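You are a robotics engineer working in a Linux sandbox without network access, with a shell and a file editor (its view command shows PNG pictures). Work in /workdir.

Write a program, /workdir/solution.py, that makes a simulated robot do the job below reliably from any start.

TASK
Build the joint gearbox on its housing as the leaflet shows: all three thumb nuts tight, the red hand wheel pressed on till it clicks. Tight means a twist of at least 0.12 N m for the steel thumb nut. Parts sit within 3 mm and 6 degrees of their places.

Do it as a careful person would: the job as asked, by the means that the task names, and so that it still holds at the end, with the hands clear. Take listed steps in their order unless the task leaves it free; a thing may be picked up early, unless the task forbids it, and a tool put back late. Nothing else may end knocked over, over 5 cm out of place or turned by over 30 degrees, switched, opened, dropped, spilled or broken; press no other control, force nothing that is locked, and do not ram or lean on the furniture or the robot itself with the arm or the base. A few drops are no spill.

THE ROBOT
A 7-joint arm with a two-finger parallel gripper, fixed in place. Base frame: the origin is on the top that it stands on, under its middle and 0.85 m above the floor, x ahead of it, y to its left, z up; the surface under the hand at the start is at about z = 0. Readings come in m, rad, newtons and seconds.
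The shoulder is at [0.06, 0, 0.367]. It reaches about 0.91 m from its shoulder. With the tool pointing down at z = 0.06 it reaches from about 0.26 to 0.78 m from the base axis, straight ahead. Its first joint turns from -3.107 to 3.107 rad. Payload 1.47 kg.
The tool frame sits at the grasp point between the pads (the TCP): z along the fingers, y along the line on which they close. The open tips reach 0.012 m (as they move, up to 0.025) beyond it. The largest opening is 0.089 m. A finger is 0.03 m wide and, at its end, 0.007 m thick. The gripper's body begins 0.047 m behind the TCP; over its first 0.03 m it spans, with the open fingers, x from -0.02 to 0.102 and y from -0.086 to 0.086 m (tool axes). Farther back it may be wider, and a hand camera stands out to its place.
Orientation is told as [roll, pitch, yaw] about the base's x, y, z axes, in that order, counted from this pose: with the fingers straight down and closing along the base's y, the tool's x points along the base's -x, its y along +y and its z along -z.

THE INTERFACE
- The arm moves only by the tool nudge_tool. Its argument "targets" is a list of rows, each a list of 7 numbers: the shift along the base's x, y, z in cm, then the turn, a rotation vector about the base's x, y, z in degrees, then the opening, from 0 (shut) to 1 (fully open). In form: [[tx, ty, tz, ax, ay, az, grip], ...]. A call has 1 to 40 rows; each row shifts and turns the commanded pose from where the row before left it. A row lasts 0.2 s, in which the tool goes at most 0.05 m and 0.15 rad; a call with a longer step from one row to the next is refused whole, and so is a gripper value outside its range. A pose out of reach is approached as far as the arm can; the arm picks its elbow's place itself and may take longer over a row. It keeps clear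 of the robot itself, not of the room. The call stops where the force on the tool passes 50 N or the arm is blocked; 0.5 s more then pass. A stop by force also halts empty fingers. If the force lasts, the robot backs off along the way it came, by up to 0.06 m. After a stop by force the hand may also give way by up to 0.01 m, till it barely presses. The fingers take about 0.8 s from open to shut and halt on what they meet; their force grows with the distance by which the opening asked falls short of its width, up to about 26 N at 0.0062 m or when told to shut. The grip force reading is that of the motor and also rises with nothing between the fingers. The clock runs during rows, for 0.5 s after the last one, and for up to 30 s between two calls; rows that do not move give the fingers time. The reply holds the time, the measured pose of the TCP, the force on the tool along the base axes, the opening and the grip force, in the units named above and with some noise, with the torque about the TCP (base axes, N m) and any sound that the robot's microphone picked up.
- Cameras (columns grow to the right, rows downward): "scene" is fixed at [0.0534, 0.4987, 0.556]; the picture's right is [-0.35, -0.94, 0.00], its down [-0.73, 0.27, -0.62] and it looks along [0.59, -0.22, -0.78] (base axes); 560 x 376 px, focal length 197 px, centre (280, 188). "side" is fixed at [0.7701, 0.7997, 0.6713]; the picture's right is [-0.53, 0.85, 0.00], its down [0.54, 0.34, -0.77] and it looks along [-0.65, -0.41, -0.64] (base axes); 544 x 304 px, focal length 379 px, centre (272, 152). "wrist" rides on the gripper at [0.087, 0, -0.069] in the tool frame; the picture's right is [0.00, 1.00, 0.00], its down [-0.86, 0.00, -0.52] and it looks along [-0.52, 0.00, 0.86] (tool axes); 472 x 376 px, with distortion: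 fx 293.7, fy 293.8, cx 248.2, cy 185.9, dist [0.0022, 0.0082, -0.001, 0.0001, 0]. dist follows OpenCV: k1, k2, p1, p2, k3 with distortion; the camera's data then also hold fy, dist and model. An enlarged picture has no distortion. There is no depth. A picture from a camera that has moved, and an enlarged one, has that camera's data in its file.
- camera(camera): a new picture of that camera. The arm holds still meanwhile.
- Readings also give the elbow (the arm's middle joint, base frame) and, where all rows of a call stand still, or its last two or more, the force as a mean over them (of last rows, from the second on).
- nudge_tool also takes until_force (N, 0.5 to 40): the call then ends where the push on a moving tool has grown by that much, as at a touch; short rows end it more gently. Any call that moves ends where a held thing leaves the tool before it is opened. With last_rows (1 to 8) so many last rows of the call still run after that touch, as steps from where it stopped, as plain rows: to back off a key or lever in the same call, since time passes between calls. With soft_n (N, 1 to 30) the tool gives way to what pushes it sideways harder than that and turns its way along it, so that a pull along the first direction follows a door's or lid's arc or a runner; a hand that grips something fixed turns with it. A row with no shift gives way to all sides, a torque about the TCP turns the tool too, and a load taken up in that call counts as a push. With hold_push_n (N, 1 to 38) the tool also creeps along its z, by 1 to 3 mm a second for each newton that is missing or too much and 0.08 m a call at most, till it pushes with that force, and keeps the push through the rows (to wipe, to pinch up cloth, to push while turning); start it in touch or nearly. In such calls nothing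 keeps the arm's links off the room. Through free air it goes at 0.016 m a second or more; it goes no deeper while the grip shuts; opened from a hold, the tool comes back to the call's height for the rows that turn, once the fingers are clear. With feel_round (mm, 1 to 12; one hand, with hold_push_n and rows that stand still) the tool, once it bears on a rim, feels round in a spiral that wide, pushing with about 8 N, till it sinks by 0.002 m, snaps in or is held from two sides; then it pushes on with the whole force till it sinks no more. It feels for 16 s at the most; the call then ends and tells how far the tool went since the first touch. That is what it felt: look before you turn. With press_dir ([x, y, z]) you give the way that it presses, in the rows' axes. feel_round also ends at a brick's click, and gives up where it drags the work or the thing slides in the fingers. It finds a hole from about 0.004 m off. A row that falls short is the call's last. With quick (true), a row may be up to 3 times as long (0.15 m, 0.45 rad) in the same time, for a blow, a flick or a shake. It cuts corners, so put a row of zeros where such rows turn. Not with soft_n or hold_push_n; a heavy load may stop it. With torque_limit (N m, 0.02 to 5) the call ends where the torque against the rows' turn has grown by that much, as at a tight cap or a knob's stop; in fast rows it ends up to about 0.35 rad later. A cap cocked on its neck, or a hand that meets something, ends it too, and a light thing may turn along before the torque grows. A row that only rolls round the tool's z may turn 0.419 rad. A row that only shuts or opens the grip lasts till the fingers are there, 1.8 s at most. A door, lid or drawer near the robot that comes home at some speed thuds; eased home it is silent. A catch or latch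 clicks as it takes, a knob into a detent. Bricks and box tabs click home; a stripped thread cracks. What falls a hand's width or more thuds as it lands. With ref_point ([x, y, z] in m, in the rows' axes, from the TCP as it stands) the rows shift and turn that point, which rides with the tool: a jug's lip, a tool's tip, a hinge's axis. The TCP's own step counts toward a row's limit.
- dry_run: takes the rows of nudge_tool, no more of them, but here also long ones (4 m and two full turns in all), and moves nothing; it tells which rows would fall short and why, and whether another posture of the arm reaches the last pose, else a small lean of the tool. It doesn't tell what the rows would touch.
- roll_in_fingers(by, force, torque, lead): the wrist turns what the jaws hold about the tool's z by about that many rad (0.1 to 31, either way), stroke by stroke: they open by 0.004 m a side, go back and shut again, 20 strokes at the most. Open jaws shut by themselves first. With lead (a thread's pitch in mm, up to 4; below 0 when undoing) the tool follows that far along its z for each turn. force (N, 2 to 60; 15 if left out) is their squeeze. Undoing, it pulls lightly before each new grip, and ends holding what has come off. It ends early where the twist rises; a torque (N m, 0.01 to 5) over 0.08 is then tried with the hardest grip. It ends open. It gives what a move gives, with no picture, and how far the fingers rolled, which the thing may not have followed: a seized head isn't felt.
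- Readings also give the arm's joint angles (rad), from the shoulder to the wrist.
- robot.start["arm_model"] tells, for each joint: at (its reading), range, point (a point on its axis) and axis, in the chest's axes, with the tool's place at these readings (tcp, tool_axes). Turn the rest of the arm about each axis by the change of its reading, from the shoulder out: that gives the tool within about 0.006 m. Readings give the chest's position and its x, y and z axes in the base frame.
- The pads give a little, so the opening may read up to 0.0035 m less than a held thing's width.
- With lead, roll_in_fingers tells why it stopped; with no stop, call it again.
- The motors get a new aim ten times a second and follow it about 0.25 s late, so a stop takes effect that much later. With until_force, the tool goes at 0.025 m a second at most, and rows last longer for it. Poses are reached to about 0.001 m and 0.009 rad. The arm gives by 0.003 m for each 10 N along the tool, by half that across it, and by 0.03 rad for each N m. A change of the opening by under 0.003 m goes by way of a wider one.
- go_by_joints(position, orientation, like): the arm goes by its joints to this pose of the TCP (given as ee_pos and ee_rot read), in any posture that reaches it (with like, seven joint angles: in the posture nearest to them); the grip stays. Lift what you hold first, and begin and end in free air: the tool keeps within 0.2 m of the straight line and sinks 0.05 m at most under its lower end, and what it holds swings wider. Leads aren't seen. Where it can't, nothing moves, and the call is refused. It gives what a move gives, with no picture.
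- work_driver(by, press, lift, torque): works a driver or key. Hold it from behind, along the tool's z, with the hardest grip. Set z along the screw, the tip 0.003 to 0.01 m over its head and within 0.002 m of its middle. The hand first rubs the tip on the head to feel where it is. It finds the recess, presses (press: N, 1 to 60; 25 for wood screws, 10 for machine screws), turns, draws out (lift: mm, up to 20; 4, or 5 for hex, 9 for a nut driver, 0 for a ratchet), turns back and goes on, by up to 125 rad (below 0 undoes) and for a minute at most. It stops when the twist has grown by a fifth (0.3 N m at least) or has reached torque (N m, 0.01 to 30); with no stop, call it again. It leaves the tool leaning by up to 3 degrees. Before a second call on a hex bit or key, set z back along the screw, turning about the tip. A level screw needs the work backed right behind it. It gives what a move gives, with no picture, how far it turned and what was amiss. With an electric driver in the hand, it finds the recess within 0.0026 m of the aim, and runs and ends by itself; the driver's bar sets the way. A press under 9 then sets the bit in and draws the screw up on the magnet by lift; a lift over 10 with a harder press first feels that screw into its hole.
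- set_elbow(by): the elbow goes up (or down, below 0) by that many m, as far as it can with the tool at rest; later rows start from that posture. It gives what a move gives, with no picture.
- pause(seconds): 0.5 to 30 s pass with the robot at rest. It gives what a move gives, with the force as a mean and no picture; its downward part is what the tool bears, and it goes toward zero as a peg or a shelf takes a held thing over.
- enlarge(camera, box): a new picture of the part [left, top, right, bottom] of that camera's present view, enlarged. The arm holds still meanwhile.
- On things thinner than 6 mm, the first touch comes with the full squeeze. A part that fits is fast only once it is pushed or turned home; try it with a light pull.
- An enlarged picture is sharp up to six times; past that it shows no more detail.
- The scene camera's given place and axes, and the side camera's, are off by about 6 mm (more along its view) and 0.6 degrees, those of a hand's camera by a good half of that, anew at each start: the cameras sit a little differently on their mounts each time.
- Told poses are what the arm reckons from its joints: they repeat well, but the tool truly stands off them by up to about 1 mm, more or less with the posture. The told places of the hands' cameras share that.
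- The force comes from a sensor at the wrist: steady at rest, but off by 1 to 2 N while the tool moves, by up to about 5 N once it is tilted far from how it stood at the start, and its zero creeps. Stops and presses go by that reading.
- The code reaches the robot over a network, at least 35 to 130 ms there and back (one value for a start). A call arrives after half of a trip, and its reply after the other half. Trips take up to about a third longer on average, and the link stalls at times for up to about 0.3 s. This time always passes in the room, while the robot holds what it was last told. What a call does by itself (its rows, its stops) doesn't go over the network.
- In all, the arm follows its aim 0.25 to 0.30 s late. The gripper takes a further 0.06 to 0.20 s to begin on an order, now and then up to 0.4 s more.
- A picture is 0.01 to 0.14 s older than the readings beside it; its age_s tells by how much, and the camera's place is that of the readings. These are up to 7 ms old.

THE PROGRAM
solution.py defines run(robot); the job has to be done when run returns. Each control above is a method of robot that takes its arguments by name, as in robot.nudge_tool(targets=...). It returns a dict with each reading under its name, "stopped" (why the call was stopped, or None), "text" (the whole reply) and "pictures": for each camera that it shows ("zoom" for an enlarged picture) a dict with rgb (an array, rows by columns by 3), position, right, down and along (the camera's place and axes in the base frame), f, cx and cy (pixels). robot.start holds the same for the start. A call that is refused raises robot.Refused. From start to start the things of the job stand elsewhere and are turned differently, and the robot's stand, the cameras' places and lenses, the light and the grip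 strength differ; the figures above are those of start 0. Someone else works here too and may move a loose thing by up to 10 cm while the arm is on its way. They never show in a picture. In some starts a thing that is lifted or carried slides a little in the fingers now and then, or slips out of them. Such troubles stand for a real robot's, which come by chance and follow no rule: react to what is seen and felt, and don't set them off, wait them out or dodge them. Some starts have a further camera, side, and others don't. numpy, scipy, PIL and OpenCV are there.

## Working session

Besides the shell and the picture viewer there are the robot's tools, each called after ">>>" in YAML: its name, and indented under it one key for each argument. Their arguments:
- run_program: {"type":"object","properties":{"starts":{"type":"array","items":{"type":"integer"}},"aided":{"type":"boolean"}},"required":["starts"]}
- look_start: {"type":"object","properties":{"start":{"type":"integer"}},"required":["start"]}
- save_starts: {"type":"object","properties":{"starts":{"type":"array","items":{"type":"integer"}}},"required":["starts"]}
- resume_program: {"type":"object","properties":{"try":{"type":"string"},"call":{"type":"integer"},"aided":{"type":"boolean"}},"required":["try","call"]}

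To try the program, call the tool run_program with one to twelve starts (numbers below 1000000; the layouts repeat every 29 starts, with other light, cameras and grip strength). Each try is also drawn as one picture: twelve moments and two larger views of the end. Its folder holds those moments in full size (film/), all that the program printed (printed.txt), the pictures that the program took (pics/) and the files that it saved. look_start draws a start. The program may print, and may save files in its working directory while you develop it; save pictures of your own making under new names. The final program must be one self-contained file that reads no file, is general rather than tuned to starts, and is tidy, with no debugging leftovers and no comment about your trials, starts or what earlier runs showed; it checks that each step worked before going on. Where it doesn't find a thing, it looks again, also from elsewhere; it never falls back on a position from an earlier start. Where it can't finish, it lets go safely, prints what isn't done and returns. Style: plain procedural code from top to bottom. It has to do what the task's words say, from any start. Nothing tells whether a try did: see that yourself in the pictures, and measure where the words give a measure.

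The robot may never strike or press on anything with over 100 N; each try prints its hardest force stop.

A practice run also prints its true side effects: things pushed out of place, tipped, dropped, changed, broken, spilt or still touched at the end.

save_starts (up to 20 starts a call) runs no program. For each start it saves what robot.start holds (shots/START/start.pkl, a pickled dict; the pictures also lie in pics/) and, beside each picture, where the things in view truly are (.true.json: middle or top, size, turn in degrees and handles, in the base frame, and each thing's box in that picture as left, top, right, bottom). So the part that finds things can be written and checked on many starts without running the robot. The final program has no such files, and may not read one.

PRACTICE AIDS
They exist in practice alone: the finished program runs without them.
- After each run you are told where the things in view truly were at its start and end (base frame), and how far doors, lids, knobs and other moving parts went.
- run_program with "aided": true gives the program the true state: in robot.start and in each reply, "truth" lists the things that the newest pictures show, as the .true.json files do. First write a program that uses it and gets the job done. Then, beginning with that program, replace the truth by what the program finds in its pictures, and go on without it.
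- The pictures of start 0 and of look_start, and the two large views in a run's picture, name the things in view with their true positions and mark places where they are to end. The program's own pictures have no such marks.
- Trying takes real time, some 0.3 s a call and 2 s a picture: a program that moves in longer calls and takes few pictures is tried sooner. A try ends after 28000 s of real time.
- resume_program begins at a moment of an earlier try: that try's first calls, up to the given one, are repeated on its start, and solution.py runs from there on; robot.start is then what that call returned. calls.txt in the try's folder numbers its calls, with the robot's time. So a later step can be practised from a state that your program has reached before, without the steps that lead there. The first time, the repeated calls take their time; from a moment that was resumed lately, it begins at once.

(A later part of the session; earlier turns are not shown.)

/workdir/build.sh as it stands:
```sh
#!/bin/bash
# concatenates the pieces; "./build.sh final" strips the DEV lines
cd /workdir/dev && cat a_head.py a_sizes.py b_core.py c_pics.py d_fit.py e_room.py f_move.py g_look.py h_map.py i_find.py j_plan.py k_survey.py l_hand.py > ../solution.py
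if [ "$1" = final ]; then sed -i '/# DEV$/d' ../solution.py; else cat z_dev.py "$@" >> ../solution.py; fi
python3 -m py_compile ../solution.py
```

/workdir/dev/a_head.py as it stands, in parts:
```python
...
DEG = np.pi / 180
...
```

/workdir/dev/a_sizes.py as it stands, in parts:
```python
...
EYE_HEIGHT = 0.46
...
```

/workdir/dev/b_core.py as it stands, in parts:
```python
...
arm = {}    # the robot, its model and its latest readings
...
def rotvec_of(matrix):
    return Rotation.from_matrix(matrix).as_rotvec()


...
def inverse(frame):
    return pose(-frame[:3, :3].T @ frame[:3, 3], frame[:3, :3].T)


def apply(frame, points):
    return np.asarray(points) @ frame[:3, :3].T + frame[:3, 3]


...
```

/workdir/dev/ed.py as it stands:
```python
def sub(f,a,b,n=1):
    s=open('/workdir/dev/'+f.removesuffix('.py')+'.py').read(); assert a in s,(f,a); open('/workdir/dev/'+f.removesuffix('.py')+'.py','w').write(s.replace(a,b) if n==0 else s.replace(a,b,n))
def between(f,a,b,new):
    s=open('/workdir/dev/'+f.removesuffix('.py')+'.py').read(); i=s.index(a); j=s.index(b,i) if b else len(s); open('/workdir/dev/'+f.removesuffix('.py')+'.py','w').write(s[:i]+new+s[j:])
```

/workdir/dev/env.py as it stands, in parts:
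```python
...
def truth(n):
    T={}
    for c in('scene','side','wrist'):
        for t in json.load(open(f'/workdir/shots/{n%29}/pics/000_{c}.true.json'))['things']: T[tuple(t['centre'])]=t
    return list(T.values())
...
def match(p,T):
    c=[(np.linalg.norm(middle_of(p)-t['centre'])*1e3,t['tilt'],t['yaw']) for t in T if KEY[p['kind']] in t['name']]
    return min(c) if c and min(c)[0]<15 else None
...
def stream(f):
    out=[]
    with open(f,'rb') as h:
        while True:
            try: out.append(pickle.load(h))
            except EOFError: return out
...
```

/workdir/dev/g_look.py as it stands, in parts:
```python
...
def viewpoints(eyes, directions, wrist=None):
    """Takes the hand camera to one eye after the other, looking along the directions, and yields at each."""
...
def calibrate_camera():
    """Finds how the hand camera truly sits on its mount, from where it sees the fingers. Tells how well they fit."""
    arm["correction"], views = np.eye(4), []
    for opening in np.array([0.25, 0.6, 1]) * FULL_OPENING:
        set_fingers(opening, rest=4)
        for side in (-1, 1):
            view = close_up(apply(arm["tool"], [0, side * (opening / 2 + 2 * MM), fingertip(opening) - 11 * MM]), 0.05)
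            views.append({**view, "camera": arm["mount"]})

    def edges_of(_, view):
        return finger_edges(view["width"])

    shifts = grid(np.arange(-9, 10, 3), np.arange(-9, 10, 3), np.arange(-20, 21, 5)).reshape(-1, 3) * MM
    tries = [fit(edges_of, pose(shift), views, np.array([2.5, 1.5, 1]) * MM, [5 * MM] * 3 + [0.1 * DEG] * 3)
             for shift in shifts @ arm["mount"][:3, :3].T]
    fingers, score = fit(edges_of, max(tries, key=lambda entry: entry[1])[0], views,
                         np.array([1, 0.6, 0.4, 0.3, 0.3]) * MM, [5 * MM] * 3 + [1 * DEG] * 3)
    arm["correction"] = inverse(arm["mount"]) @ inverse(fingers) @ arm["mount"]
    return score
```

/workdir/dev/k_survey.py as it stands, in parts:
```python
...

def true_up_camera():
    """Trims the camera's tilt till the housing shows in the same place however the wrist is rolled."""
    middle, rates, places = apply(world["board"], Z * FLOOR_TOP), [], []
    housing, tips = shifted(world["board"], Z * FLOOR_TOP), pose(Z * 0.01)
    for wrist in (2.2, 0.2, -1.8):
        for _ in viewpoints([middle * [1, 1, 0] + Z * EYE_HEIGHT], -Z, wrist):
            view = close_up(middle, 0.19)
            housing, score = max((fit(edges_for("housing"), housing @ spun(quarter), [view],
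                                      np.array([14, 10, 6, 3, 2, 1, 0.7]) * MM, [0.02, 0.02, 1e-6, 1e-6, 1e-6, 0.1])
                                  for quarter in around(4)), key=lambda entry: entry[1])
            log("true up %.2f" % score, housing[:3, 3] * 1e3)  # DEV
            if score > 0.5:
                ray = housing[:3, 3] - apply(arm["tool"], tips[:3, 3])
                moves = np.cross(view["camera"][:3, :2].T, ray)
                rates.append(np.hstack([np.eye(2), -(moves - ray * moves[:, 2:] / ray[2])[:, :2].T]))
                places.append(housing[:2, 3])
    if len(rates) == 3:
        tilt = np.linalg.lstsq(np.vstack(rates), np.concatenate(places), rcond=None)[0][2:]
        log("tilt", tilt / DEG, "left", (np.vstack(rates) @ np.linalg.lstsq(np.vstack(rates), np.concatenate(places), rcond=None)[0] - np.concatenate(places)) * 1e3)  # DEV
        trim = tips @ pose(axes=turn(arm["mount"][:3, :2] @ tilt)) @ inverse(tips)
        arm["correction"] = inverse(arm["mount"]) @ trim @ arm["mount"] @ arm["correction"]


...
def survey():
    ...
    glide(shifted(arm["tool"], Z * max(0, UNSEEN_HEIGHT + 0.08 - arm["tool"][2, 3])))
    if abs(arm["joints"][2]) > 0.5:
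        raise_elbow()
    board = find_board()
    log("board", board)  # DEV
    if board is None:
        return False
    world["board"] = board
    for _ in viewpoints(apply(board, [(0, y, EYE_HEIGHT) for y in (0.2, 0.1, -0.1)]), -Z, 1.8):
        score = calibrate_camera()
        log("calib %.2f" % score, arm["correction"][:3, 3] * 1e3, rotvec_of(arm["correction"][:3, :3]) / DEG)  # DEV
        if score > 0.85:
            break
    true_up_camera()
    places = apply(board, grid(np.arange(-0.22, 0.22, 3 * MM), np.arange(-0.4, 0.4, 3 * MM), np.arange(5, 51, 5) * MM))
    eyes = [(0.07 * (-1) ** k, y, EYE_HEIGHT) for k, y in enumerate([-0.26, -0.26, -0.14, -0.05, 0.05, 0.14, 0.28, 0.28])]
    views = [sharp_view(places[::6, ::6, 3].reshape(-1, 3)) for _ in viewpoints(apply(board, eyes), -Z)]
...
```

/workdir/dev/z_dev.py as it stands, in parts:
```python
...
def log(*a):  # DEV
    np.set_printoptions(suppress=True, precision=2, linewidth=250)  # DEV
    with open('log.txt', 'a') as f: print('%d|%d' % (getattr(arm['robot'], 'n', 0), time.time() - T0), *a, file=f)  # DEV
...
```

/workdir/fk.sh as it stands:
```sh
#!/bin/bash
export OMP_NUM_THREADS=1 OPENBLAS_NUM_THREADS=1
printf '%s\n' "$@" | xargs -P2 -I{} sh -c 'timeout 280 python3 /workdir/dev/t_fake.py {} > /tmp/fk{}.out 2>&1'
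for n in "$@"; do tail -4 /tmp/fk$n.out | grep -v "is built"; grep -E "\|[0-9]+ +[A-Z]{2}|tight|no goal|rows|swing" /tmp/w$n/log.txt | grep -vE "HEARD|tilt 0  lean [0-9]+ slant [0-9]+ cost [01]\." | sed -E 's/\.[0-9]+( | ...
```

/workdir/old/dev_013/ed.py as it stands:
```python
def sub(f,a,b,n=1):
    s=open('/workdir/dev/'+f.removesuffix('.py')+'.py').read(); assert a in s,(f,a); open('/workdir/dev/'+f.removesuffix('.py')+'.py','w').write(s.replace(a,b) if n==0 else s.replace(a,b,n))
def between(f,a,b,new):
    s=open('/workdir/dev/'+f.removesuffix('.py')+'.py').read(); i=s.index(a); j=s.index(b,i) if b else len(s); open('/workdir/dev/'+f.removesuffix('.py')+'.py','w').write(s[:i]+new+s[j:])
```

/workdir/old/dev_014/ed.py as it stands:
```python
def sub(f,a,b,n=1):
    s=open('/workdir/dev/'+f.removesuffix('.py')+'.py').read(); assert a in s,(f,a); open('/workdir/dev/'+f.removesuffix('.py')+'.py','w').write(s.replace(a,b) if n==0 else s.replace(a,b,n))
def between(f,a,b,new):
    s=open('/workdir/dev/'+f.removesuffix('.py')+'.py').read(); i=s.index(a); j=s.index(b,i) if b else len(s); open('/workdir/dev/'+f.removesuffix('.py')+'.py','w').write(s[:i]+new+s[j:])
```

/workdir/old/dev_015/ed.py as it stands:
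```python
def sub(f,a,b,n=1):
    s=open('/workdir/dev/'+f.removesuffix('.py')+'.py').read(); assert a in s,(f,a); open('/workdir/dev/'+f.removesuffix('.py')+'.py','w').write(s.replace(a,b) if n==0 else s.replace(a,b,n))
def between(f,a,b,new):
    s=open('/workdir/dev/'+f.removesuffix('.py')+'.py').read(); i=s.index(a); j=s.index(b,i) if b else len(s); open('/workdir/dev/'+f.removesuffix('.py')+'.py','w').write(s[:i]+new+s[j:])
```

```bash
cd /workdir && python3 - <<'E'
exec(open('dev/ed.py').read())
between('k_survey','    for _ in viewpoints(apply(board, [(0, y, EYE','    true_up_camera()\n','''    stops = viewpoints(apply(board, [(0, y, EYE_HEIGHT) for y in (0.2, 0.1, -0.1)]), -Z, 1.8)
    if not any(calibrate_camera() > needed for _, needed in zip(stops, (0.85, 0.75, 0.6))):
        return False
''')
sub('g_look','''inverse(fingers) @ arm["mount"]
''','''inverse(fingers) @ arm["mount"]
    log("calib %.2f" % score, arm["correction"][:3, 3] * 1e3, rotvec_of(arm["correction"][:3, :3]) / DEG)  # DEV
''')
E
./build.sh && ./fk.sh 29 2>&1 | tail -3; mkdir -p old/dev_016 && cp dev/*.py old/dev_016/
```

```text
357|18 FIND AGAIN
357|21 NUT [-100. 130. 28] tilt 90 lean 68 slant 23 cost 3.0
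437|25 WHEEL [-139 -44 17] tilt 39 lean 8 slant 33 cost 2.9
```

>>> run_program:
  starts: [109,91,127,124,133,135,119,121,126,143,139,137]
  aided: true

```text
start 109: the program ran to its end; ended at 1039 s after 761 calls; force stops 0; side effects: none; picture: runs/016_start109/film.png
truly, at the start (base frame, m): red cam shaft middle [0.377, 0.351, 0.045], turned -140.0 degrees; ball bearing middle [0.131, 0.424, 0.016], turned -73.0 degrees; brass roller middle [0.125, 0.35, 0.01], turned 86.0 degrees; brass roller middle [0.247, 0.66, 0.028], turned -97.0 degrees; brass roller middle [0.169, 0.34, 0.028], turned 58.0 degrees; brass roller middle [0.412, 0.368, 0.01], turned -6.0 degrees; brass roller middle [0.175, 0.683, 0.01], turned -35.0 degrees; brass roller middle [0.179, 0.556, 0.028], turned -74.0 degrees; brass roller middle [0.124, 0.465, 0.01], turned 162.0 degrees; brass roller middle [0.123, 0.631, 0.01], turned 101.0 degrees; brass roller middle [0.363, 0.692, 0.007], turned 21.0 degrees; blue lobed disc middle [0.197, 0.215, 0.028], turned -70.0 degrees; cover ring middle [0.32, 0.125, 0.03], turned -90.0 degrees; yellow output flange middle [0.195, 0.105, 0.037], turned -90.0 degrees; steel thumb nut middle [0.261, 0.514, 0.025], turned 23.0 degrees; steel thumb nut middle [0.391, 0.694, 0.007], turned -170.0 degrees
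truly, at the end (base frame, m): red cam shaft middle [0.268, 0.361, 0.065], turned -1.0 degrees; ball bearing middle [0.268, 0.36, 0.044], turned -124.0 degrees; brass roller middle [0.239, 0.315, 0.048], turned 63.0 degrees; brass roller middle [0.317, 0.36, 0.048], turned -120.0 degrees; brass roller middle [0.216, 0.343, 0.048], turned 73.0 degrees; brass roller middle [0.274, 0.309, 0.048], turned 15.0 degrees; brass roller middle [0.305, 0.394, 0.048], turned -49.0 degrees; brass roller middle [0.216, 0.378, 0.048], turned -91.0 degrees; brass roller middle [0.305, 0.327, 0.048], turned 133.0 degrees; brass roller middle [0.239, 0.405, 0.048], turned 83.0 degrees; brass roller middle [0.275, 0.412, 0.048], turned 133.0 degrees; blue lobed disc middle [0.268, 0.36, 0.048], turned -90.0 degrees; cover ring middle [0.266, 0.36, 0.062], turned -50.0 degrees; yellow output flange middle [0.265, 0.361, 0.059], turned -91.0 degrees; steel thumb nut middle [0.239, 0.315, 0.073], turned 8.0 degrees; steel thumb nut middle [0.239, 0.405, 0.073], turned -153.0 degrees
The gearbox is built.

start 91: the program ran to its end; ended at 1192 s after 974 calls; force stops 0; side effects: none; picture: runs/016_start91/film.png
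truly, at the start (base frame, m): red cam shaft middle [0.424, 0.453, 0.009], turned 87.0 degrees; ball bearing middle [0.357, 0.187, 0.024], turned -113.0 degrees; brass roller middle [0.107, 0.65, 0.01], turned 44.0 degrees; brass roller middle [0.126, 0.433, 0.007], turned 89.0 degrees; brass roller middle [0.152, 0.341, 0.028], turned 1.0 degrees; brass roller middle [0.148, 0.493, 0.028], turned -15.0 degrees; brass roller middle [0.182, 0.405, 0.028], turned -84.0 degrees; brass roller middle [0.252, 0.454, 0.028], turned 14.0 degrees; brass roller middle [0.178, 0.634, 0.007], turned -164.0 degrees; brass roller middle [0.328, 0.637, 0.01], turned 58.0 degrees; brass roller middle [0.281, 0.639, 0.01], turned -133.0 degrees; blue lobed disc middle [0.197, 0.165, 0.028], turned -70.0 degrees; cover ring middle [0.32, 0.075, 0.03], turned -90.0 degrees; yellow output flange middle [0.195, 0.055, 0.037], turned -90.0 degrees; steel thumb nut middle [0.428, 0.557, 0.007], turned -154.0 degrees; steel thumb nut middle [0.3, 0.575, 0.025], turned -172.0 degrees
truly, at the end (base frame, m): red cam shaft middle [0.268, 0.31, 0.065], turned 1.0 degrees; ball bearing middle [0.268, 0.31, 0.044], turned -79.0 degrees; brass roller middle [0.274, 0.361, 0.048], turned 5.0 degrees; brass roller middle [0.239, 0.355, 0.048], turned 112.0 degrees; brass roller middle [0.239, 0.265, 0.048], turned -2.0 degrees; brass roller middle [0.216, 0.328, 0.048], turned -24.0 degrees; brass roller middle [0.216, 0.292, 0.048], turned -87.0 degrees; brass roller middle [0.274, 0.259, 0.048], turned 12.0 degrees; brass roller middle [0.305, 0.344, 0.048], turned 26.0 degrees; brass roller middle [0.317, 0.31, 0.048], turned 47.0 degrees; brass roller middle [0.305, 0.277, 0.048], turned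 -105.0 degrees; blue lobed disc middle [0.268, 0.31, 0.048], turned -90.0 degrees; cover ring middle [0.265, 0.31, 0.062], turned -50.0 degrees; yellow output flange middle [0.265, 0.31, 0.059], turned -89.0 degrees; steel thumb nut middle [0.317, 0.31, 0.073], turned -144.0 degrees; steel thumb nut middle [0.239, 0.355, 0.073], turned -172.0 degrees
The gearbox is built.

start 127: the program ran to its end; ended at 922 s after 687 calls; force stops 0; side effects: none; picture: runs/016_start127/film.png
truly, at the start (base frame, m): red cam shaft middle [0.343, 0.542, 0.045], turned 42.0 degrees; ball bearing middle [0.369, 0.443, 0.024], turned 93.0 degrees; brass roller middle [0.1, 0.609, 0.01], turned -58.0 degrees; brass roller middle [0.109, 0.357, 0.01], turned -141.0 degrees; brass roller middle [0.299, 0.425, 0.028], turned -155.0 degrees; brass roller middle [0.41, 0.392, 0.01], turned 132.0 degrees; brass roller middle [0.109, 0.657, 0.01], turned -30.0 degrees; brass roller middle [0.131, 0.389, 0.01], turned 87.0 degrees; brass roller middle [0.265, 0.635, 0.007], turned -180.0 degrees; brass roller middle [0.332, 0.64, 0.01], turned 153.0 degrees; brass roller middle [0.304, 0.166, 0.028], turned 18.0 degrees; blue lobed disc middle [0.125, 0.278, 0.024], turned -94.0 degrees; cover ring middle [0.32, 0.075, 0.03], turned -90.0 degrees; yellow output flange middle [0.195, 0.055, 0.037], turned -90.0 degrees; steel thumb nut middle [0.187, 0.575, 0.025], turned -116.0 degrees; steel thumb nut middle [0.366, 0.388, 0.025], turned -89.0 degrees
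truly, at the end (base frame, m): red cam shaft middle [0.269, 0.31, 0.065], turned 1.0 degrees; ball bearing middle [0.269, 0.31, 0.044], turned 94.0 degrees; brass roller middle [0.317, 0.31, 0.048], turned -84.0 degrees; brass roller middle [0.275, 0.259, 0.048], turned 179.0 degrees; brass roller middle [0.24, 0.265, 0.048], turned -153.0 degrees; brass roller middle [0.306, 0.276, 0.048], turned 141.0 degrees; brass roller middle [0.275, 0.361, 0.048], turned -65.0 degrees; brass roller middle [0.217, 0.328, 0.048], turned 71.0 degrees; brass roller middle [0.305, 0.344, 0.048], turned 171.0 degrees; brass roller middle [0.24, 0.355, 0.048], turned -167.0 degrees; blue lobed disc middle [0.269, 0.31, 0.048], turned 180.0 degrees; cover ring middle [0.266, 0.31, 0.062], turned -50.0 degrees; yellow output flange middle [0.266, 0.311, 0.059], turned -89.0 degrees; steel thumb nut middle [0.24, 0.355, 0.073], turned -127.0 degrees; steel thumb nut middle [0.24, 0.265, 0.073], turned -89.0 degrees; steel thumb nut middle [0.318, 0.31, 0.073], turned 113.0 degrees
The gearbox is built.

start 124: the program ran to its end; ended at 1236 s after 984 calls; force stops 0; side effects: none; picture: runs/016_start124/film.png
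truly, at the start (base frame, m): red cam shaft middle [0.078, 0.675, 0.027], turned 134.0 degrees; ball bearing middle [0.407, 0.434, 0.016], turned 93.0 degrees; brass roller middle [0.365, 0.705, 0.028], turned 147.0 degrees; brass roller middle [0.082, 0.575, 0.01], turned -30.0 degrees; brass roller middle [0.167, 0.756, 0.01], turned 117.0 degrees; brass roller middle [0.406, 0.609, 0.007], turned -72.0 degrees; brass roller middle [0.128, 0.555, 0.01], turned 132.0 degrees; brass roller middle [0.387, 0.348, 0.028], turned -152.0 degrees; brass roller middle [0.126, 0.478, 0.007], turned 89.0 degrees; brass roller middle [0.419, 0.691, 0.01], turned -90.0 degrees; brass roller middle [0.105, 0.475, 0.01], turned -36.0 degrees; blue lobed disc middle [0.076, 0.318, 0.01], turned 130.0 degrees; cover ring middle [0.32, 0.175, 0.03], turned -90.0 degrees; yellow output flange middle [0.195, 0.155, 0.037], turned -90.0 degrees; steel thumb nut middle [0.381, 0.524, 0.025], turned -16.0 degrees; steel thumb nut middle [0.248, 0.734, 0.007], turned 50.0 degrees
truly, at the end (base frame, m): red cam shaft middle [0.269, 0.41, 0.065], turned 2.0 degrees; ball bearing middle [0.269, 0.41, 0.044], turned 178.0 degrees; brass roller middle [0.318, 0.41, 0.048], turned -122.0 degrees; brass roller middle [0.305, 0.376, 0.048], turned -70.0 degrees; brass roller middle [0.275, 0.461, 0.048], turned 61.0 degrees; brass roller middle [0.305, 0.442, 0.048], turned 25.0 degrees; brass roller middle [0.216, 0.392, 0.048], turned 148.0 degrees; brass roller middle [0.216, 0.427, 0.048], turned -21.0 degrees; brass roller middle [0.24, 0.454, 0.048], turned -164.0 degrees; brass roller middle [0.275, 0.358, 0.048], turned -61.0 degrees; blue lobed disc middle [0.268, 0.409, 0.048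], turned 90.0 degrees; cover ring middle [0.266, 0.409, 0.062], turned -50.0 degrees; yellow output flange middle [0.266, 0.41, 0.059], turned -91.0 degrees; steel thumb nut middle [0.239, 0.364, 0.073], turned -15.0 degrees; steel thumb nut middle [0.317, 0.409, 0.073], turned 31.0 degrees; steel thumb nut middle [0.239, 0.455, 0.073], turned -154.0 degrees
The gearbox is built.

start 133: the program ran to its end; ended at 933 s after 678 calls; force stops 0; side effects: none; picture: runs/016_start133/film.png
truly, at the start (base frame, m): red cam shaft middle [0.173, 0.682, 0.027], turned 92.0 degrees; ball bearing middle [0.08, 0.275, 0.006], turned -167.0 degrees; brass roller middle [0.403, 0.388, 0.01], turned 173.0 degrees; brass roller middle [0.12, 0.454, 0.01], turned 87.0 degrees; brass roller middle [0.425, 0.679, 0.01], turned 117.0 degrees; brass roller middle [0.378, 0.464, 0.028], turned -26.0 degrees; brass roller middle [0.303, 0.547, 0.028], turned -29.0 degrees; brass roller middle [0.37, 0.691, 0.01], turned -53.0 degrees; brass roller middle [0.239, 0.664, 0.028], turned -155.0 degrees; brass roller middle [0.267, 0.498, 0.028], turned 105.0 degrees; blue lobed disc middle [0.129, 0.38, 0.025], turned 0.0 degrees; cover ring middle [0.32, 0.125, 0.03], turned -90.0 degrees; yellow output flange middle [0.195, 0.105, 0.037], turned -90.0 degrees; steel thumb nut middle [0.402, 0.612, 0.007], turned 11.0 degrees; steel thumb nut middle [0.124, 0.699, 0.007], turned 162.0 degrees; steel thumb nut middle [0.318, 0.465, 0.025], turned -161.0 degrees
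truly, at the end (base frame, m): red cam shaft middle [0.268, 0.36, 0.065], turned 3.0 degrees; ball bearing middle [0.268, 0.36, 0.044], turned 163.0 degrees; brass roller middle [0.216, 0.342, 0.048], turned 65.0 degrees; brass roller middle [0.305, 0.393, 0.048], turned -144.0 degrees; brass roller middle [0.274, 0.309, 0.048], turned -27.0 degrees; brass roller middle [0.305, 0.326, 0.048], turned -38.0 degrees; brass roller middle [0.274, 0.411, 0.048], turned 141.0 degrees; brass roller middle [0.317, 0.36, 0.048], turned -174.0 degrees; brass roller middle [0.24, 0.315, 0.048], turned 90.0 degrees; blue lobed disc middle [0.268, 0.36, 0.048], turned -90.0 degrees; cover ring middle [0.265, 0.36, 0.062], turned -50.0 degrees; yellow output flange middle [0.266, 0.359, 0.059], turned -91.0 degrees; steel thumb nut middle [0.317, 0.36, 0.073], turned 10.0 degrees; steel thumb nut middle [0.239, 0.405, 0.073], turned 116.0 degrees; steel thumb nut middle [0.239, 0.315, 0.073], turned -161.0 degrees; red hand wheel middle [0.265, 0.36, 0.088], turned -104.0 degrees
The gearbox is built.

start 135: the program ran to its end; ended at 869 s after 668 calls; force stops 0; side effects: none; picture: runs/016_start135/film.png
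truly, at the start (base frame, m): red cam shaft middle [0.108, 0.574, 0.027], turned 114.0 degrees; ball bearing middle [0.192, 0.468, 0.024], turned -10.0 degrees; brass roller middle [0.175, 0.689, 0.01], turned 22.0 degrees; brass roller middle [0.27, 0.512, 0.028], turned -61.0 degrees; brass roller middle [0.101, 0.51, 0.01], turned -151.0 degrees; brass roller middle [0.159, 0.561, 0.028], turned 75.0 degrees; brass roller middle [0.34, 0.653, 0.028], turned -166.0 degrees; brass roller middle [0.38, 0.364, 0.028], turned 74.0 degrees; brass roller middle [0.154, 0.511, 0.028], turned 22.0 degrees; brass roller middle [0.402, 0.446, 0.01], turned -97.0 degrees; blue lobed disc middle [0.105, 0.392, 0.02], turned 150.0 degrees; cover ring middle [0.32, 0.125, 0.03], turned -90.0 degrees; yellow output flange middle [0.195, 0.105, 0.037], turned -90.0 degrees; steel thumb nut middle [0.276, 0.644, 0.025], turned 86.0 degrees; steel thumb nut middle [0.318, 0.467, 0.025], turned -15.0 degrees; steel thumb nut middle [0.276, 0.606, 0.025], turned 76.0 degrees
truly, at the end (base frame, m): red cam shaft middle [0.269, 0.361, 0.065], turned 3.0 degrees; ball bearing middle [0.268, 0.361, 0.044], turned -11.0 degrees; brass roller middle [0.274, 0.412, 0.048], turned 10.0 degrees; brass roller middle [0.275, 0.309, 0.048], turned -78.0 degrees; brass roller middle [0.217, 0.378, 0.048], turned -177.0 degrees; brass roller middle [0.318, 0.36, 0.048], turned 60.0 degrees; brass roller middle [0.305, 0.394, 0.048], turned -169.0 degrees; brass roller middle [0.239, 0.315, 0.048], turned 77.0 degrees; brass roller middle [0.305, 0.327, 0.048], turned -2.0 degrees; blue lobed disc middle [0.269, 0.36, 0.048], turned 90.0 degrees; cover ring middle [0.266, 0.361, 0.062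], turned -10.0 degrees; yellow output flange middle [0.266, 0.361, 0.059], turned -91.0 degrees; steel thumb nut middle [0.239, 0.406, 0.073], turned 84.0 degrees; steel thumb nut middle [0.239, 0.315, 0.073], turned -18.0 degrees; steel thumb nut middle [0.317, 0.36, 0.073], turned 65.0 degrees; red hand wheel middle [0.266, 0.361, 0.088], turned -97.0 degrees
The gearbox is built.

start 119: the program ran to its end; ended at 837 s after 632 calls; force stops 0; side effects: none; picture: runs/016_start119/film.png
truly, at the start (base frame, m): red cam shaft middle [0.301, 0.598, 0.045], turned -32.0 degrees; ball bearing middle [0.4, 0.381, 0.016], turned 54.0 degrees; brass roller middle [0.262, 0.508, 0.028], turned -78.0 degrees; brass roller middle [0.224, 0.576, 0.028], turned 113.0 degrees; brass roller middle [0.146, 0.501, 0.028], turned -90.0 degrees; brass roller middle [0.2, 0.538, 0.028], turned 98.0 degrees; brass roller middle [0.357, 0.508, 0.028], turned 68.0 degrees; brass roller middle [0.082, 0.523, 0.01], turned -48.0 degrees; brass roller middle [0.092, 0.737, 0.01], turned 28.0 degrees; brass roller middle [0.398, 0.727, 0.01], turned -79.0 degrees; brass roller middle [0.389, 0.662, 0.028], turned -82.0 degrees; blue lobed disc middle [0.197, 0.265, 0.028], turned -70.0 degrees; cover ring middle [0.32, 0.175, 0.03], turned -90.0 degrees; yellow output flange middle [0.195, 0.155, 0.037], turned -90.0 degrees; steel thumb nut middle [0.402, 0.567, 0.007], turned 156.0 degrees; steel thumb nut middle [0.124, 0.424, 0.007], turned 14.0 degrees
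truly, at the end (base frame, m): red cam shaft middle [0.268, 0.41, 0.065], turned 3.0 degrees; ball bearing middle [0.268, 0.41, 0.044], turned 13.0 degrees; brass roller middle [0.216, 0.428, 0.048], turned -3.0 degrees; brass roller middle [0.305, 0.376, 0.048], turned 103.0 degrees; brass roller middle [0.216, 0.393, 0.048], turned -101.0 degrees; brass roller middle [0.274, 0.358, 0.048], turned 88.0 degrees; brass roller middle [0.239, 0.365, 0.048], turned 53.0 degrees; brass roller middle [0.317, 0.409, 0.048], turned -65.0 degrees; brass roller middle [0.274, 0.461, 0.048], turned -2.0 degrees; brass roller middle [0.305, 0.444, 0.048], turned -153.0 degrees; brass roller middle [0.239, 0.455, 0.048], turned 158.0 degrees; blue lobed disc middle [0.268, 0.41, 0.048], turned 0.0 degrees; cover ring middle [0.265, 0.41, 0.062], turned -50.0 degrees; yellow output flange middle [0.265, 0.41, 0.059], turned -92.0 degrees; steel thumb nut middle [0.317, 0.41, 0.073], turned 156.0 degrees; steel thumb nut middle [0.239, 0.365, 0.073], turned 7.0 degrees
The gearbox is built.

start 121: the program ran to its end; ended at 921 s after 666 calls; force stops 0; side effects: none; picture: runs/016_start121/film.png
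truly, at the start (base frame, m): red cam shaft middle [0.121, 0.547, 0.027], turned -85.0 degrees; ball bearing middle [0.149, 0.307, 0.024], turned 151.0 degrees; brass roller middle [0.209, 0.599, 0.028], turned -135.0 degrees; brass roller middle [0.375, 0.479, 0.028], turned -63.0 degrees; brass roller middle [0.388, 0.628, 0.01], turned -49.0 degrees; brass roller middle [0.367, 0.525, 0.028], turned -61.0 degrees; brass roller middle [0.338, 0.631, 0.007], turned 0.0 degrees; brass roller middle [0.161, 0.351, 0.028], turned 172.0 degrees; brass roller middle [0.356, 0.557, 0.028], turned 57.0 degrees; brass roller middle [0.19, 0.543, 0.028], turned -20.0 degrees; brass roller middle [0.301, 0.489, 0.028], turned 149.0 degrees; blue lobed disc middle [0.197, 0.165, 0.028], turned -70.0 degrees; cover ring middle [0.32, 0.075, 0.03], turned -90.0 degrees; yellow output flange middle [0.195, 0.055, 0.037], turned -90.0 degrees; steel thumb nut middle [0.183, 0.634, 0.007], turned -106.0 degrees; steel thumb nut middle [0.271, 0.635, 0.007], turned 3.0 degrees
truly, at the end (base frame, m): red cam shaft middle [0.268, 0.31, 0.065], turned 2.0 degrees; ball bearing middle [0.268, 0.31, 0.044], turned 137.0 degrees; brass roller middle [0.317, 0.31, 0.048], turned -152.0 degrees; brass roller middle [0.274, 0.258, 0.048], turned -89.0 degrees; brass roller middle [0.274, 0.361, 0.048], turned -104.0 degrees; brass roller middle [0.216, 0.327, 0.048], turned -70.0 degrees; brass roller middle [0.305, 0.343, 0.048], turned -46.0 degrees; brass roller middle [0.239, 0.264, 0.048], turned 168.0 degrees; brass roller middle [0.239, 0.355, 0.048], turned 60.0 degrees; brass roller middle [0.305, 0.276, 0.048], turned -57.0 degrees; brass roller middle [0.216, 0.291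, 0.048], turned 150.0 degrees; blue lobed disc middle [0.267, 0.309, 0.048], turned -90.0 degrees; cover ring middle [0.265, 0.31, 0.062], turned -50.0 degrees; yellow output flange middle [0.264, 0.31, 0.059], turned -90.0 degrees; steel thumb nut middle [0.317, 0.31, 0.073], turned -76.0 degrees; steel thumb nut middle [0.239, 0.355, 0.073], turned 43.0 degrees
The gearbox is built.

start 126: the program ran to its end; ended at 961 s after 709 calls; force stops 0; side effects: none; picture: runs/016_start126/film.png
truly, at the start (base frame, m): red cam shaft middle [0.151, 0.482, 0.045], turned 34.0 degrees; ball bearing middle [0.167, 0.424, 0.024], turned -80.0 degrees; brass roller middle [0.382, 0.435, 0.028], turned -91.0 degrees; brass roller middle [0.389, 0.468, 0.028], turned 151.0 degrees; brass roller middle [0.178, 0.652, 0.01], turned -177.0 degrees; brass roller middle [0.409, 0.383, 0.01], turned 148.0 degrees; brass roller middle [0.29, 0.211, 0.028], turned 44.0 degrees; brass roller middle [0.41, 0.517, 0.01], turned 3.0 degrees; brass roller middle [0.169, 0.275, 0.028], turned 95.0 degrees; brass roller middle [0.097, 0.546, 0.01], turned -36.0 degrees; brass roller middle [0.095, 0.471, 0.01], turned -95.0 degrees; blue lobed disc middle [0.197, 0.165, 0.028], turned -70.0 degrees; cover ring middle [0.32, 0.075, 0.03], turned -90.0 degrees; yellow output flange middle [0.122, 0.336, 0.027], turned 155.0 degrees; steel thumb nut middle [0.128, 0.656, 0.007], turned 152.0 degrees; steel thumb nut middle [0.264, 0.458, 0.025], turned 9.0 degrees
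truly, at the end (base frame, m): red cam shaft middle [0.268, 0.311, 0.065], turned 0.0 degrees; ball bearing middle [0.268, 0.31, 0.044], turned -94.0 degrees; brass roller middle [0.216, 0.328, 0.048], turned -72.0 degrees; brass roller middle [0.305, 0.277, 0.048], turned 126.0 degrees; brass roller middle [0.305, 0.343, 0.048], turned 147.0 degrees; brass roller middle [0.274, 0.259, 0.048], turned 143.0 degrees; brass roller middle [0.318, 0.31, 0.048], turned -7.0 degrees; brass roller middle [0.216, 0.293, 0.048], turned 110.0 degrees; brass roller middle [0.275, 0.362, 0.048], turned -78.0 degrees; brass roller middle [0.24, 0.355, 0.048], turned -119.0 degrees; blue lobed disc middle [0.269, 0.311, 0.048], turned -90.0 degrees; cover ring middle [0.266, 0.31, 0.062], turned -10.0 degrees; yellow output flange middle [0.265, 0.31, 0.059], turned 91.0 degrees; steel thumb nut middle [0.317, 0.31, 0.073], turned 78.0 degrees; steel thumb nut middle [0.239, 0.265, 0.073], turned -6.0 degrees; steel thumb nut middle [0.239, 0.355, 0.073], turned -146.0 degrees
The gearbox is built.

start 143: the program ran to its end; ended at 853 s after 654 calls; force stops 0; side effects: none; picture: runs/016_start143/film.png
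truly, at the start (base frame, m): red cam shaft middle [0.082, 0.397, 0.027], turned 106.0 degrees; ball bearing middle [0.368, 0.252, 0.024], turned 158.0 degrees; brass roller middle [0.358, 0.696, 0.01], turned 157.0 degrees; brass roller middle [0.358, 0.592, 0.028], turned -70.0 degrees; brass roller middle [0.409, 0.49, 0.01], turned -60.0 degrees; brass roller middle [0.099, 0.592, 0.01], turned 157.0 degrees; brass roller middle [0.156, 0.465, 0.028], turned 53.0 degrees; brass roller middle [0.114, 0.671, 0.01], turned -172.0 degrees; brass roller middle [0.282, 0.519, 0.028], turned 82.0 degrees; brass roller middle [0.17, 0.553, 0.028], turned 108.0 degrees; brass roller middle [0.299, 0.24, 0.028], turned 157.0 degrees; blue lobed disc middle [0.105, 0.283, 0.02], turned 10.0 degrees; cover ring middle [0.32, 0.125, 0.03], turned -90.0 degrees; yellow output flange middle [0.195, 0.105, 0.037], turned -90.0 degrees; steel thumb nut middle [0.434, 0.663, 0.007], turned -25.0 degrees; steel thumb nut middle [0.114, 0.552, 0.007], turned 92.0 degrees
truly, at the end (base frame, m): red cam shaft middle [0.268, 0.36, 0.065], turned 4.0 degrees; ball bearing middle [0.268, 0.36, 0.044], turned 172.0 degrees; brass roller middle [0.305, 0.392, 0.048], turned -167.0 degrees; brass roller middle [0.239, 0.404, 0.048], turned -82.0 degrees; brass roller middle [0.305, 0.326, 0.048], turned -72.0 degrees; brass roller middle [0.317, 0.36, 0.048], turned 110.0 degrees; brass roller middle [0.274, 0.308, 0.048], turned 8.0 degrees; brass roller middle [0.274, 0.41, 0.048], turned 159.0 degrees; brass roller middle [0.216, 0.341, 0.048], turned 72.0 degrees; brass roller middle [0.216, 0.377, 0.048], turned 112.0 degrees; brass roller middle [0.239, 0.315, 0.048], turned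 -177.0 degrees; blue lobed disc middle [0.268, 0.359, 0.048], turned 0.0 degrees; cover ring middle [0.266, 0.359, 0.062], turned -50.0 degrees; yellow output flange middle [0.266, 0.36, 0.059], turned -91.0 degrees; steel thumb nut middle [0.317, 0.359, 0.073], turned 86.0 degrees; steel thumb nut middle [0.239, 0.314, 0.073], turned 63.0 degrees
The gearbox is built.

start 139: the program ran to its end; ended at 893 s after 700 calls; force stops 0; side effects: none; picture: runs/016_start139/film.png
truly, at the start (base frame, m): red cam shaft middle [0.105, 0.566, 0.009], turned 94.0 degrees; ball bearing middle [0.384, 0.256, 0.024], turned -140.0 degrees; brass roller middle [0.082, 0.329, 0.01], turned -38.0 degrees; brass roller middle [0.098, 0.293, 0.01], turned 96.0 degrees; brass roller middle [0.411, 0.435, 0.01], turned 119.0 degrees; brass roller middle [0.373, 0.381, 0.028], turned -163.0 degrees; brass roller middle [0.35, 0.636, 0.01], turned 129.0 degrees; brass roller middle [0.137, 0.647, 0.01], turned -103.0 degrees; brass roller middle [0.146, 0.586, 0.028], turned -94.0 degrees; brass roller middle [0.122, 0.457, 0.007], turned -91.0 degrees; brass roller middle [0.143, 0.416, 0.028], turned -163.0 degrees; blue lobed disc middle [0.197, 0.165, 0.028], turned -70.0 degrees; cover ring middle [0.32, 0.075, 0.03], turned -90.0 degrees; yellow output flange middle [0.195, 0.055, 0.037], turned -90.0 degrees; steel thumb nut middle [0.245, 0.492, 0.025], turned 17.0 degrees; steel thumb nut middle [0.406, 0.587, 0.01], turned -52.0 degrees
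truly, at the end (base frame, m): red cam shaft middle [0.269, 0.31, 0.065], turned 3.0 degrees; ball bearing middle [0.269, 0.309, 0.044], turned -111.0 degrees; brass roller middle [0.217, 0.327, 0.048], turned -62.0 degrees; brass roller middle [0.275, 0.258, 0.048], turned 59.0 degrees; brass roller middle [0.305, 0.276, 0.048], turned 109.0 degrees; brass roller middle [0.239, 0.264, 0.048], turned -163.0 degrees; brass roller middle [0.274, 0.361, 0.048], turned 144.0 degrees; brass roller middle [0.306, 0.343, 0.048], turned -137.0 degrees; brass roller middle [0.318, 0.309, 0.048], turned -135.0 degrees; brass roller middle [0.24, 0.354, 0.048], turned -46.0 degrees; brass roller middle [0.216, 0.292, 0.048], turned 176.0 degrees; blue lobed disc middle [0.269, 0.309, 0.048], turned -90.0 degrees; cover ring middle [0.266, 0.309, 0.062], turned -50.0 degrees; yellow output flange middle [0.266, 0.309, 0.059], turned -90.0 degrees; steel thumb nut middle [0.24, 0.264, 0.073], turned 6.0 degrees; steel thumb nut middle [0.318, 0.309, 0.073], turned -98.0 degrees
The gearbox is built.

start 137: the program ran to its end; ended at 1160 s after 881 calls; force stops 0; side effects: none; picture: runs/016_start137/film.png
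truly, at the start (base frame, m): red cam shaft middle [0.159, 0.509, 0.045], turned -30.0 degrees; ball bearing middle [0.428, 0.363, 0.006], turned -67.0 degrees; brass roller middle [0.405, 0.641, 0.007], turned -87.0 degrees; brass roller middle [0.323, 0.514, 0.028], turned 47.0 degrees; brass roller middle [0.228, 0.285, 0.028], turned 81.0 degrees; brass roller middle [0.412, 0.441, 0.01], turned 5.0 degrees; brass roller middle [0.077, 0.642, 0.01], turned 89.0 degrees; brass roller middle [0.397, 0.746, 0.01], turned 36.0 degrees; brass roller middle [0.199, 0.752, 0.007], turned 170.0 degrees; brass roller middle [0.379, 0.435, 0.028], turned 156.0 degrees; brass roller middle [0.211, 0.69, 0.028], turned 161.0 degrees; blue lobed disc middle [0.103, 0.317, 0.02], turned 14.0 degrees; cover ring middle [0.32, 0.175, 0.03], turned -90.0 degrees; yellow output flange middle [0.195, 0.155, 0.037], turned -90.0 degrees; steel thumb nut middle [0.124, 0.418, 0.007], turned -104.0 degrees; steel thumb nut middle [0.22, 0.595, 0.025], turned -94.0 degrees
truly, at the end (base frame, m): red cam shaft middle [0.268, 0.409, 0.065], turned 0.0 degrees; ball bearing middle [0.268, 0.41, 0.044], turned -66.0 degrees; brass roller middle [0.305, 0.443, 0.048], turned -48.0 degrees; brass roller middle [0.274, 0.358, 0.048], turned 61.0 degrees; brass roller middle [0.216, 0.392, 0.048], turned 90.0 degrees; brass roller middle [0.305, 0.376, 0.048], turned -10.0 degrees; brass roller middle [0.317, 0.41, 0.048], turned 38.0 degrees; brass roller middle [0.239, 0.454, 0.048], turned -52.0 degrees; brass roller middle [0.274, 0.46, 0.048], turned -3.0 degrees; brass roller middle [0.239, 0.364, 0.048], turned 167.0 degrees; brass roller middle [0.216, 0.427, 0.048], turned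 170.0 degrees; blue lobed disc middle [0.268, 0.41, 0.048], turned 0.0 degrees; cover ring middle [0.265, 0.409, 0.062], turned -50.0 degrees; yellow output flange middle [0.265, 0.409, 0.059], turned -90.0 degrees; steel thumb nut middle [0.239, 0.364, 0.073], turned -120.0 degrees; steel thumb nut middle [0.317, 0.41, 0.073], turned -109.0 degrees
The gearbox is built.
```

```bash
cd /workdir; cat > /tmp/d.py <<'E'
exec(open('/workdir/dev/env.py').read())
import re
for n in (109,91,127,124,133,135,119,121,126,143,139,137):
    r=f'runs/016_start{n}'
    if not os.path.exists(r+'/truth.pkl'): print(n,'none'); continue
    T=stream(r+'/truth.pkl')
    def things(t):
        if isinstance(t,dict): t=t.get('things') or sum((things(v) for v in t.values()),[])
        return list(t)
    sh=[(c,x['yaw']) for c,t in T for x in things(t) if 'shaft' in x['name']]
    def at(c): return [y for k,y in sh if k<=c][-1]
    o=[]
    for l in open(r+'/log.txt'):
        m=re.match(r'(\d+)\|\d+\s+(cam (\S+)|seat (flange|wheel|disc|ring|bearing))',l)
        if m: o.append('%s/%g'%(m.group(3) or m.group(4)[0],at(int(m.group(1)))))
    print(n,*o)
E
python3 /tmp/d.py; python3 dev/t_odd.py 016_start{91,124,137,109} | cut -c1-330
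```

```text
109 -6.9/-8 0.7/-1 b/-1 d/-1 r/-1 1.9/-1 f/-1 w/-1 w/-1
91 1.4/2 b/1 d/1 r/1 1.0/1 f/1 w/1 w/1
127 0.1/0 b/0 d/1 r/1 1.9/1 f/1 w/1 w/1
124 6.0/4 0.4/0 0.3/0 -0.6/0 0.3/0 b/-1 d/-1 r/-1 -4.0/-1 -2.4/3 f/3 w/3 w/2
133 4.1/4 0.2/0 b/0 d/0 r/0 -3.5/0 1.2/3 f/3 w/3 w/3
135 5.3/3 -1.0/-1 b/-1 d/-1 r/-1 -3.4/-1 1.2/3 f/3 w/3 w/3
119 -0.3/-1 b/-3 d/-3 r/-3 -4.4/-3 -3.5/1 1.8/3 f/3 w/3 w/3
121 -3.0/-3 0.1/-1 b/-1 d/-1 r/-1 -3.0/-1 -1.3/2 f/2 w/2 w/2
126 1.1/0 b/1 d/4 d/4 r/4 4.7/4 2.2/0 f/0 w/0 w/0
143 4.9/2 -1.6/-3 b/-6 d/-7 r/-7 -8.9/-7 -3.9/0 -1.3/4 f/4 w/4 w/4
139 2.6/3 -0.4/0 b/-1 d/-1 r/-1 -4.2/0 0.6/3 f/3 w/3 w/3
137 1.3/0 1.0/0 0.7/0 b/13 d/11 d/12 r/12 6.8/11 5.7/5 2.2/0 f/0 w/0 w/0
== 016_start91 973|2788 27 moves
  159 SHAFT(157,140,7) t93 STAGE 90 l98 s4 c5.8 close.92 g12.0 LOOKED for shaft [0.25 0.44 0 ] 0.07 4 ['s' 0.82 [256 439 25] 92 'r' 0.85 [252 456 28] 0]
  193 SHAFT(-8,129,25) t93 l45 s48 c4.9 close.91 g12.0 h.88(0,-0,0|-0,-4,-0) o0.3 seat.86:-0.0 cam1.4
  382 ROLLER(63,327,10) t0 l0 s0 c4.7 close.96 g13.6 <oints allow a turn about the tool's z of: [1.571, -6.109] / stopp>  SLIPPED [341.07 372.05 102 ] LOOKED for roller [0.34 0.37 0 ] 0.13 4 ['r' 0.92 [365 491 28] 0]
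  443 ROLLER(-157,340,10) t0 l0 s0 c1.3 close.96 g14.0 <oints allow a turn about the tool's z of: [5.934, -0.873] / stopp>  SLIPPED [273.81 361.5 118.8 ] seat.38:-1.9 LOOKED for roller [0.27 0.36 0 ] 0.13 4 ['r' 0.84 [266 413 28] 0]
  504 ROLLER(-87,324,7) t89 STAGE 90 l90 s1 c6.7 close.14  tight way -1.5 1 LOOKED for roller [0.18 0.63 0 ] 0.13 4 ['r' 0.88 [201 684 7] 89]
  538 ROLLER(-63,374,6) t90 STAGE 90 l90 s0 c8.7 close.98  TOUCHED known 16.8 mapped 10.4 [-28.19 391.01 61.79] g28.8(-0,-0,25) LOOKED for roller [0.2 0.68 0 ] 0.13 4 ['r' 0.88 [201 684 7] 89]
  578 ROLLER(-63,374,7) t90 STAGE 90 l90 s0 c10.2 close.98  TOUCHED known 16.3 mapped 10.4 [-28.11 390.93 61.45] g28.8(-0,-0,25) LOOKED for roller [0.2 0.68 0 ] 0.13 4 ['r' 0.88 [201 684 7] 89]
  618 ROLLER(-63,374,7) t89 STAGE 90 l89 s0 c12.0 close.98  TOUCHED known 15.9 mapped 10.4 [-87.28 390.79 60.37] g25.2(-0,1,24) LOOKED for roller [0.2 0.68 0 ] 0.13 4 ['r' 0.91 [201 684 7] 89]
  657 ROLLER(-63,374,7) t89 STAGE 90 l89 s0 c13.0 close.97  TOUCHED known 16.1 mapped 7.3 [-22.92 396 61.77] g31.2(-0,1,25) LOOKED for roller [0.2 0.68 0 ] 0.13 4 ['r' 0.86 [201 684 7] 89]
  696 ROLLER(-64,374,6) t90 STAGE 90 l97 s8 c15.0 g14.0 LOOKED for roller [0.36 0.52 0 ] 0.07 4 ['r' 0.91 [358 515 25] 89]
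  768 NUT(46,152,25) t0 l0 s0 c0.2 close.88 g21.2 h.91 o6.7 seat.89:6.5 s6:-2,7,11,5,2,10,2 s7:-3,26,37,29 seat.84:0.3
== 016_start124 983|3066 27 moves
  192 BEARING(141,23,16) t89 STAGE 90 l90 s1 c5.0 close.90 g31.5 LOOKED for bearing [0.34 0.6 0 ] 0.07 4 ['b' 0.6 [347 592 34] 89] cam0.3
  258 BEARING(77,190,24) t0 l0 s0 c0.4 close.93 g31.5 <oints allow a turn about the tool's z of: [1.745, -5.236] / stopp>  SLIPPED [336.45 585 67.6 ] LOOKED for bearing [0.34 0.59 0 ] 0.13 4 ['b' 0.94 [341 598 24] 0] cam0.3
  306 BEARING(76,188,24) t0 l0 s0 c0.4 close.93 g31.5 h.97 o11.9 h.96 o0.2 seat.94:-0.0
  502 ROLLER(141,198,7) t89 STAGE 90 l89 s0 c6.5 close.93 g13.7 LOOKED for roller [0.16 0.54 0 ] 0.07 4 ['r' 0.78 [164 537 25] 89]
  574 RING(54,-234,30) t0 l0 s0 c0.4 close.85 g26.2 <oints allow a turn about the tool's z of: [1.047, -5.934] / stopp>  SLIPPED [320.59 175.69 79.1 ] LOOKED for ring [0.32 0.18 0 ] 0.13 4 ['r' 0.93 [324 175 30] 0]
  679 NUT(-16,324,7) t0 l15 s15 c6.7 close.50 LOOKED for nut [0.25 0.73 0 ] 0.13 4 ['n' 0.7 [247 734 7] 0]
  714 NUT(-16,324,7) t0 l45 s45 c12.0  refused it found no way there; nothing moved [ 0.96 0.78 0.02 1.1 0.59 1.31 -1.83] [ 1.36 0.95 0 1.45 1.79 0. close.83 g21.3 h.74(-3,0,4|-0,3,-0) o19.0 h.76 o19.8 FELT11.3 h.76(0,0,0|-0,4,0) o17.9 FELT11.0 thud <oints allow a turn about the tool's z of: [5.236, -0.698] / heard> LOOKED for n
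  781 NUT(-135,77,10) t91 STAGE 90 l91 s0 c10.1 close.90 g14.1 LOOKED for nut [0.16 0.54 0 ] 0.07 4 ['n' 0.83 [161 541 29] 89]
  815 NUT(-103,131,28) t90 l68 s22 c3.9 close.86 g22.0 h.84(-2,0,-0|-0,5,0) o6.4 seat.90:4.5 s6:-4,4,8,11,-2,14,18 s7:-8,22,25,33 seat.87:0.4
  935 FLANGE(-70,-255,37) t0 l22 s23 c1.5 close.85 legs2.9:-1.5 g27.4 h.87 legs3.6:1.5 o0.1 seat.92:0.3
== 016_start137 880|2992 25 moves
  181 BEARING(164,-45,16) t54 l7 s47 c6.8 close.51 cam1.0
  196 BEARING(165,-43,16) t50 l0 s50 c6.9 close.54 g0.0 LOOKED for bearing [0.43 0.37 0 ] 0.13 4 ['b' 0.88 [434 353 6] 0] cam0.7
  242 BEARING(168,-56,6) t0 l7 s7 c7.6 close.90 g31.9 h.95 o10.6 h.99(-0,0,0|-0,5,0) o11.7 FELT-1.4 seat.93:0.5
  417 ROLLER(132,336,10) t0 l30 s30 c5.9 close.00  TOUCHED known 0.6 mapped 2.1 [116.54 346.93 18.28] g13.7(-0,-0,2) h.95(1,1,-2|-1,-8,-1) o39.9 h.97 o40.0 FELT-0.8 seat.00:0.3
  443 ROLLER(140,232,7) t89 STAGE 90 l105 s16 c6.5 close.86 g0.0 LOOKED for roller [0.4 0.64 0 ] 0.13 4 ['r' 0.83 [428 585 7] 88]
  481 ROLLER(-66,343,6) t90 STAGE 90 l105 s15 c6.8 close.95 g14.0 LOOKED for roller [0.17 0.54 0 ] 0.07 4 ['r' 0.87 [167 540 25] 89]
  535 PUSH(161,174,7) roller -0,-40 c6.6 LOOKED for roller [0.43 0.54 0 ] 0.13 4 ['r' 0.86 [436 554 7] 89]
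  571 ROLLER(170,144,6) t90 STAGE 90 l90 s0 c6.8 close.98 g14.0 LOOKED for roller [0.17 0.54 0 ] 0.07 4 ['r' 0.86 [167 540 25] 89]
  606 ROLLER(-98,130,24) t90 l22 s67 c3.7 close.99 g14.0 h.91 o10.3 seat.97:9.5
  653 RING(54,-235,30) t0 l0 s0 c0.4 close.95 g26.3(-1,0,2) h.95(0,0,-3|1,0,3) o0.7 seat.95:0.3
  718 NUT(-44,185,25) t0 l0 s0 c0.2 close.85 g21.6 h.86 o6.8 seat.90:6.5 s6:-4,1,7,8,13,11,15 s7:-10,18,18,27 seat.86:0.2
  839 FLANGE(-70,-255,37) t0 l22 s23 c1.5 close.89 legs2.9:1.5 g26.9 h.88 legs3.5:-1.0 o0.2 seat.92:0.3
== 016_start109 760|2674 23 moves
  192 BEARING(-134,63,16) t52 l0 s52 c1.6 close.89 g31.8 h.87 o10.7 h.93(-0,0,0|0,-5,0) o0.0 seat.94:-0.2
  358 ROLLER(-142,271,10) t0 l0 s0 c0.8 close.90 g13.6 <oints allow a turn about the tool's z of: [2.269, -5.236] / stopp>  SLIPPED [225.66 475.28 107.8 ] LOOKED for roller [0.23 0.48 0 ] 0.13 4 ['r' 0.84 [165 588 28] 0]
  434 NUT(126,334,7) t0 STAGE 22 l15 s15 c10.8 close.87  TOUCHED known -1.2 mapped 0.2 [113.44 344.79 13.64] g21.7
  451 PUSH(98,332,7) roller -160,-0 c12.6  TOUCHED known 1.0 mapped 4.3 [ 9.03 337.08 20.07] LOOKED for roller [0.23 0.69 0 ] 0.13 4 ['r' 0.77 [242 699 7] 89]
  489 ROLLER(-22,339,7) t90 STAGE 90 l98 s8 c10.7 close.87 g14.0 LOOKED for roller [0.17 0.49 0 ] 0.07 4 ['r' 0.84 [166 491 25] 89]
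  654 NUT(80,190,25) t0 l0 s0 c0.2 close.89 g20.6 h.84 o6.6 seat.86:5.7 s6:-4,19,29,26 seat.86:-0.2 cam1.9 legs2.7:0.0 legs3.3:0.0
  713 FLANGE(-69,-254,37) t0 l30 s30 c1.6 close.84 legs2.8:0.0 g26.9 h.81 legs3.5:0.5 o0.2 seat.85:0.6
```

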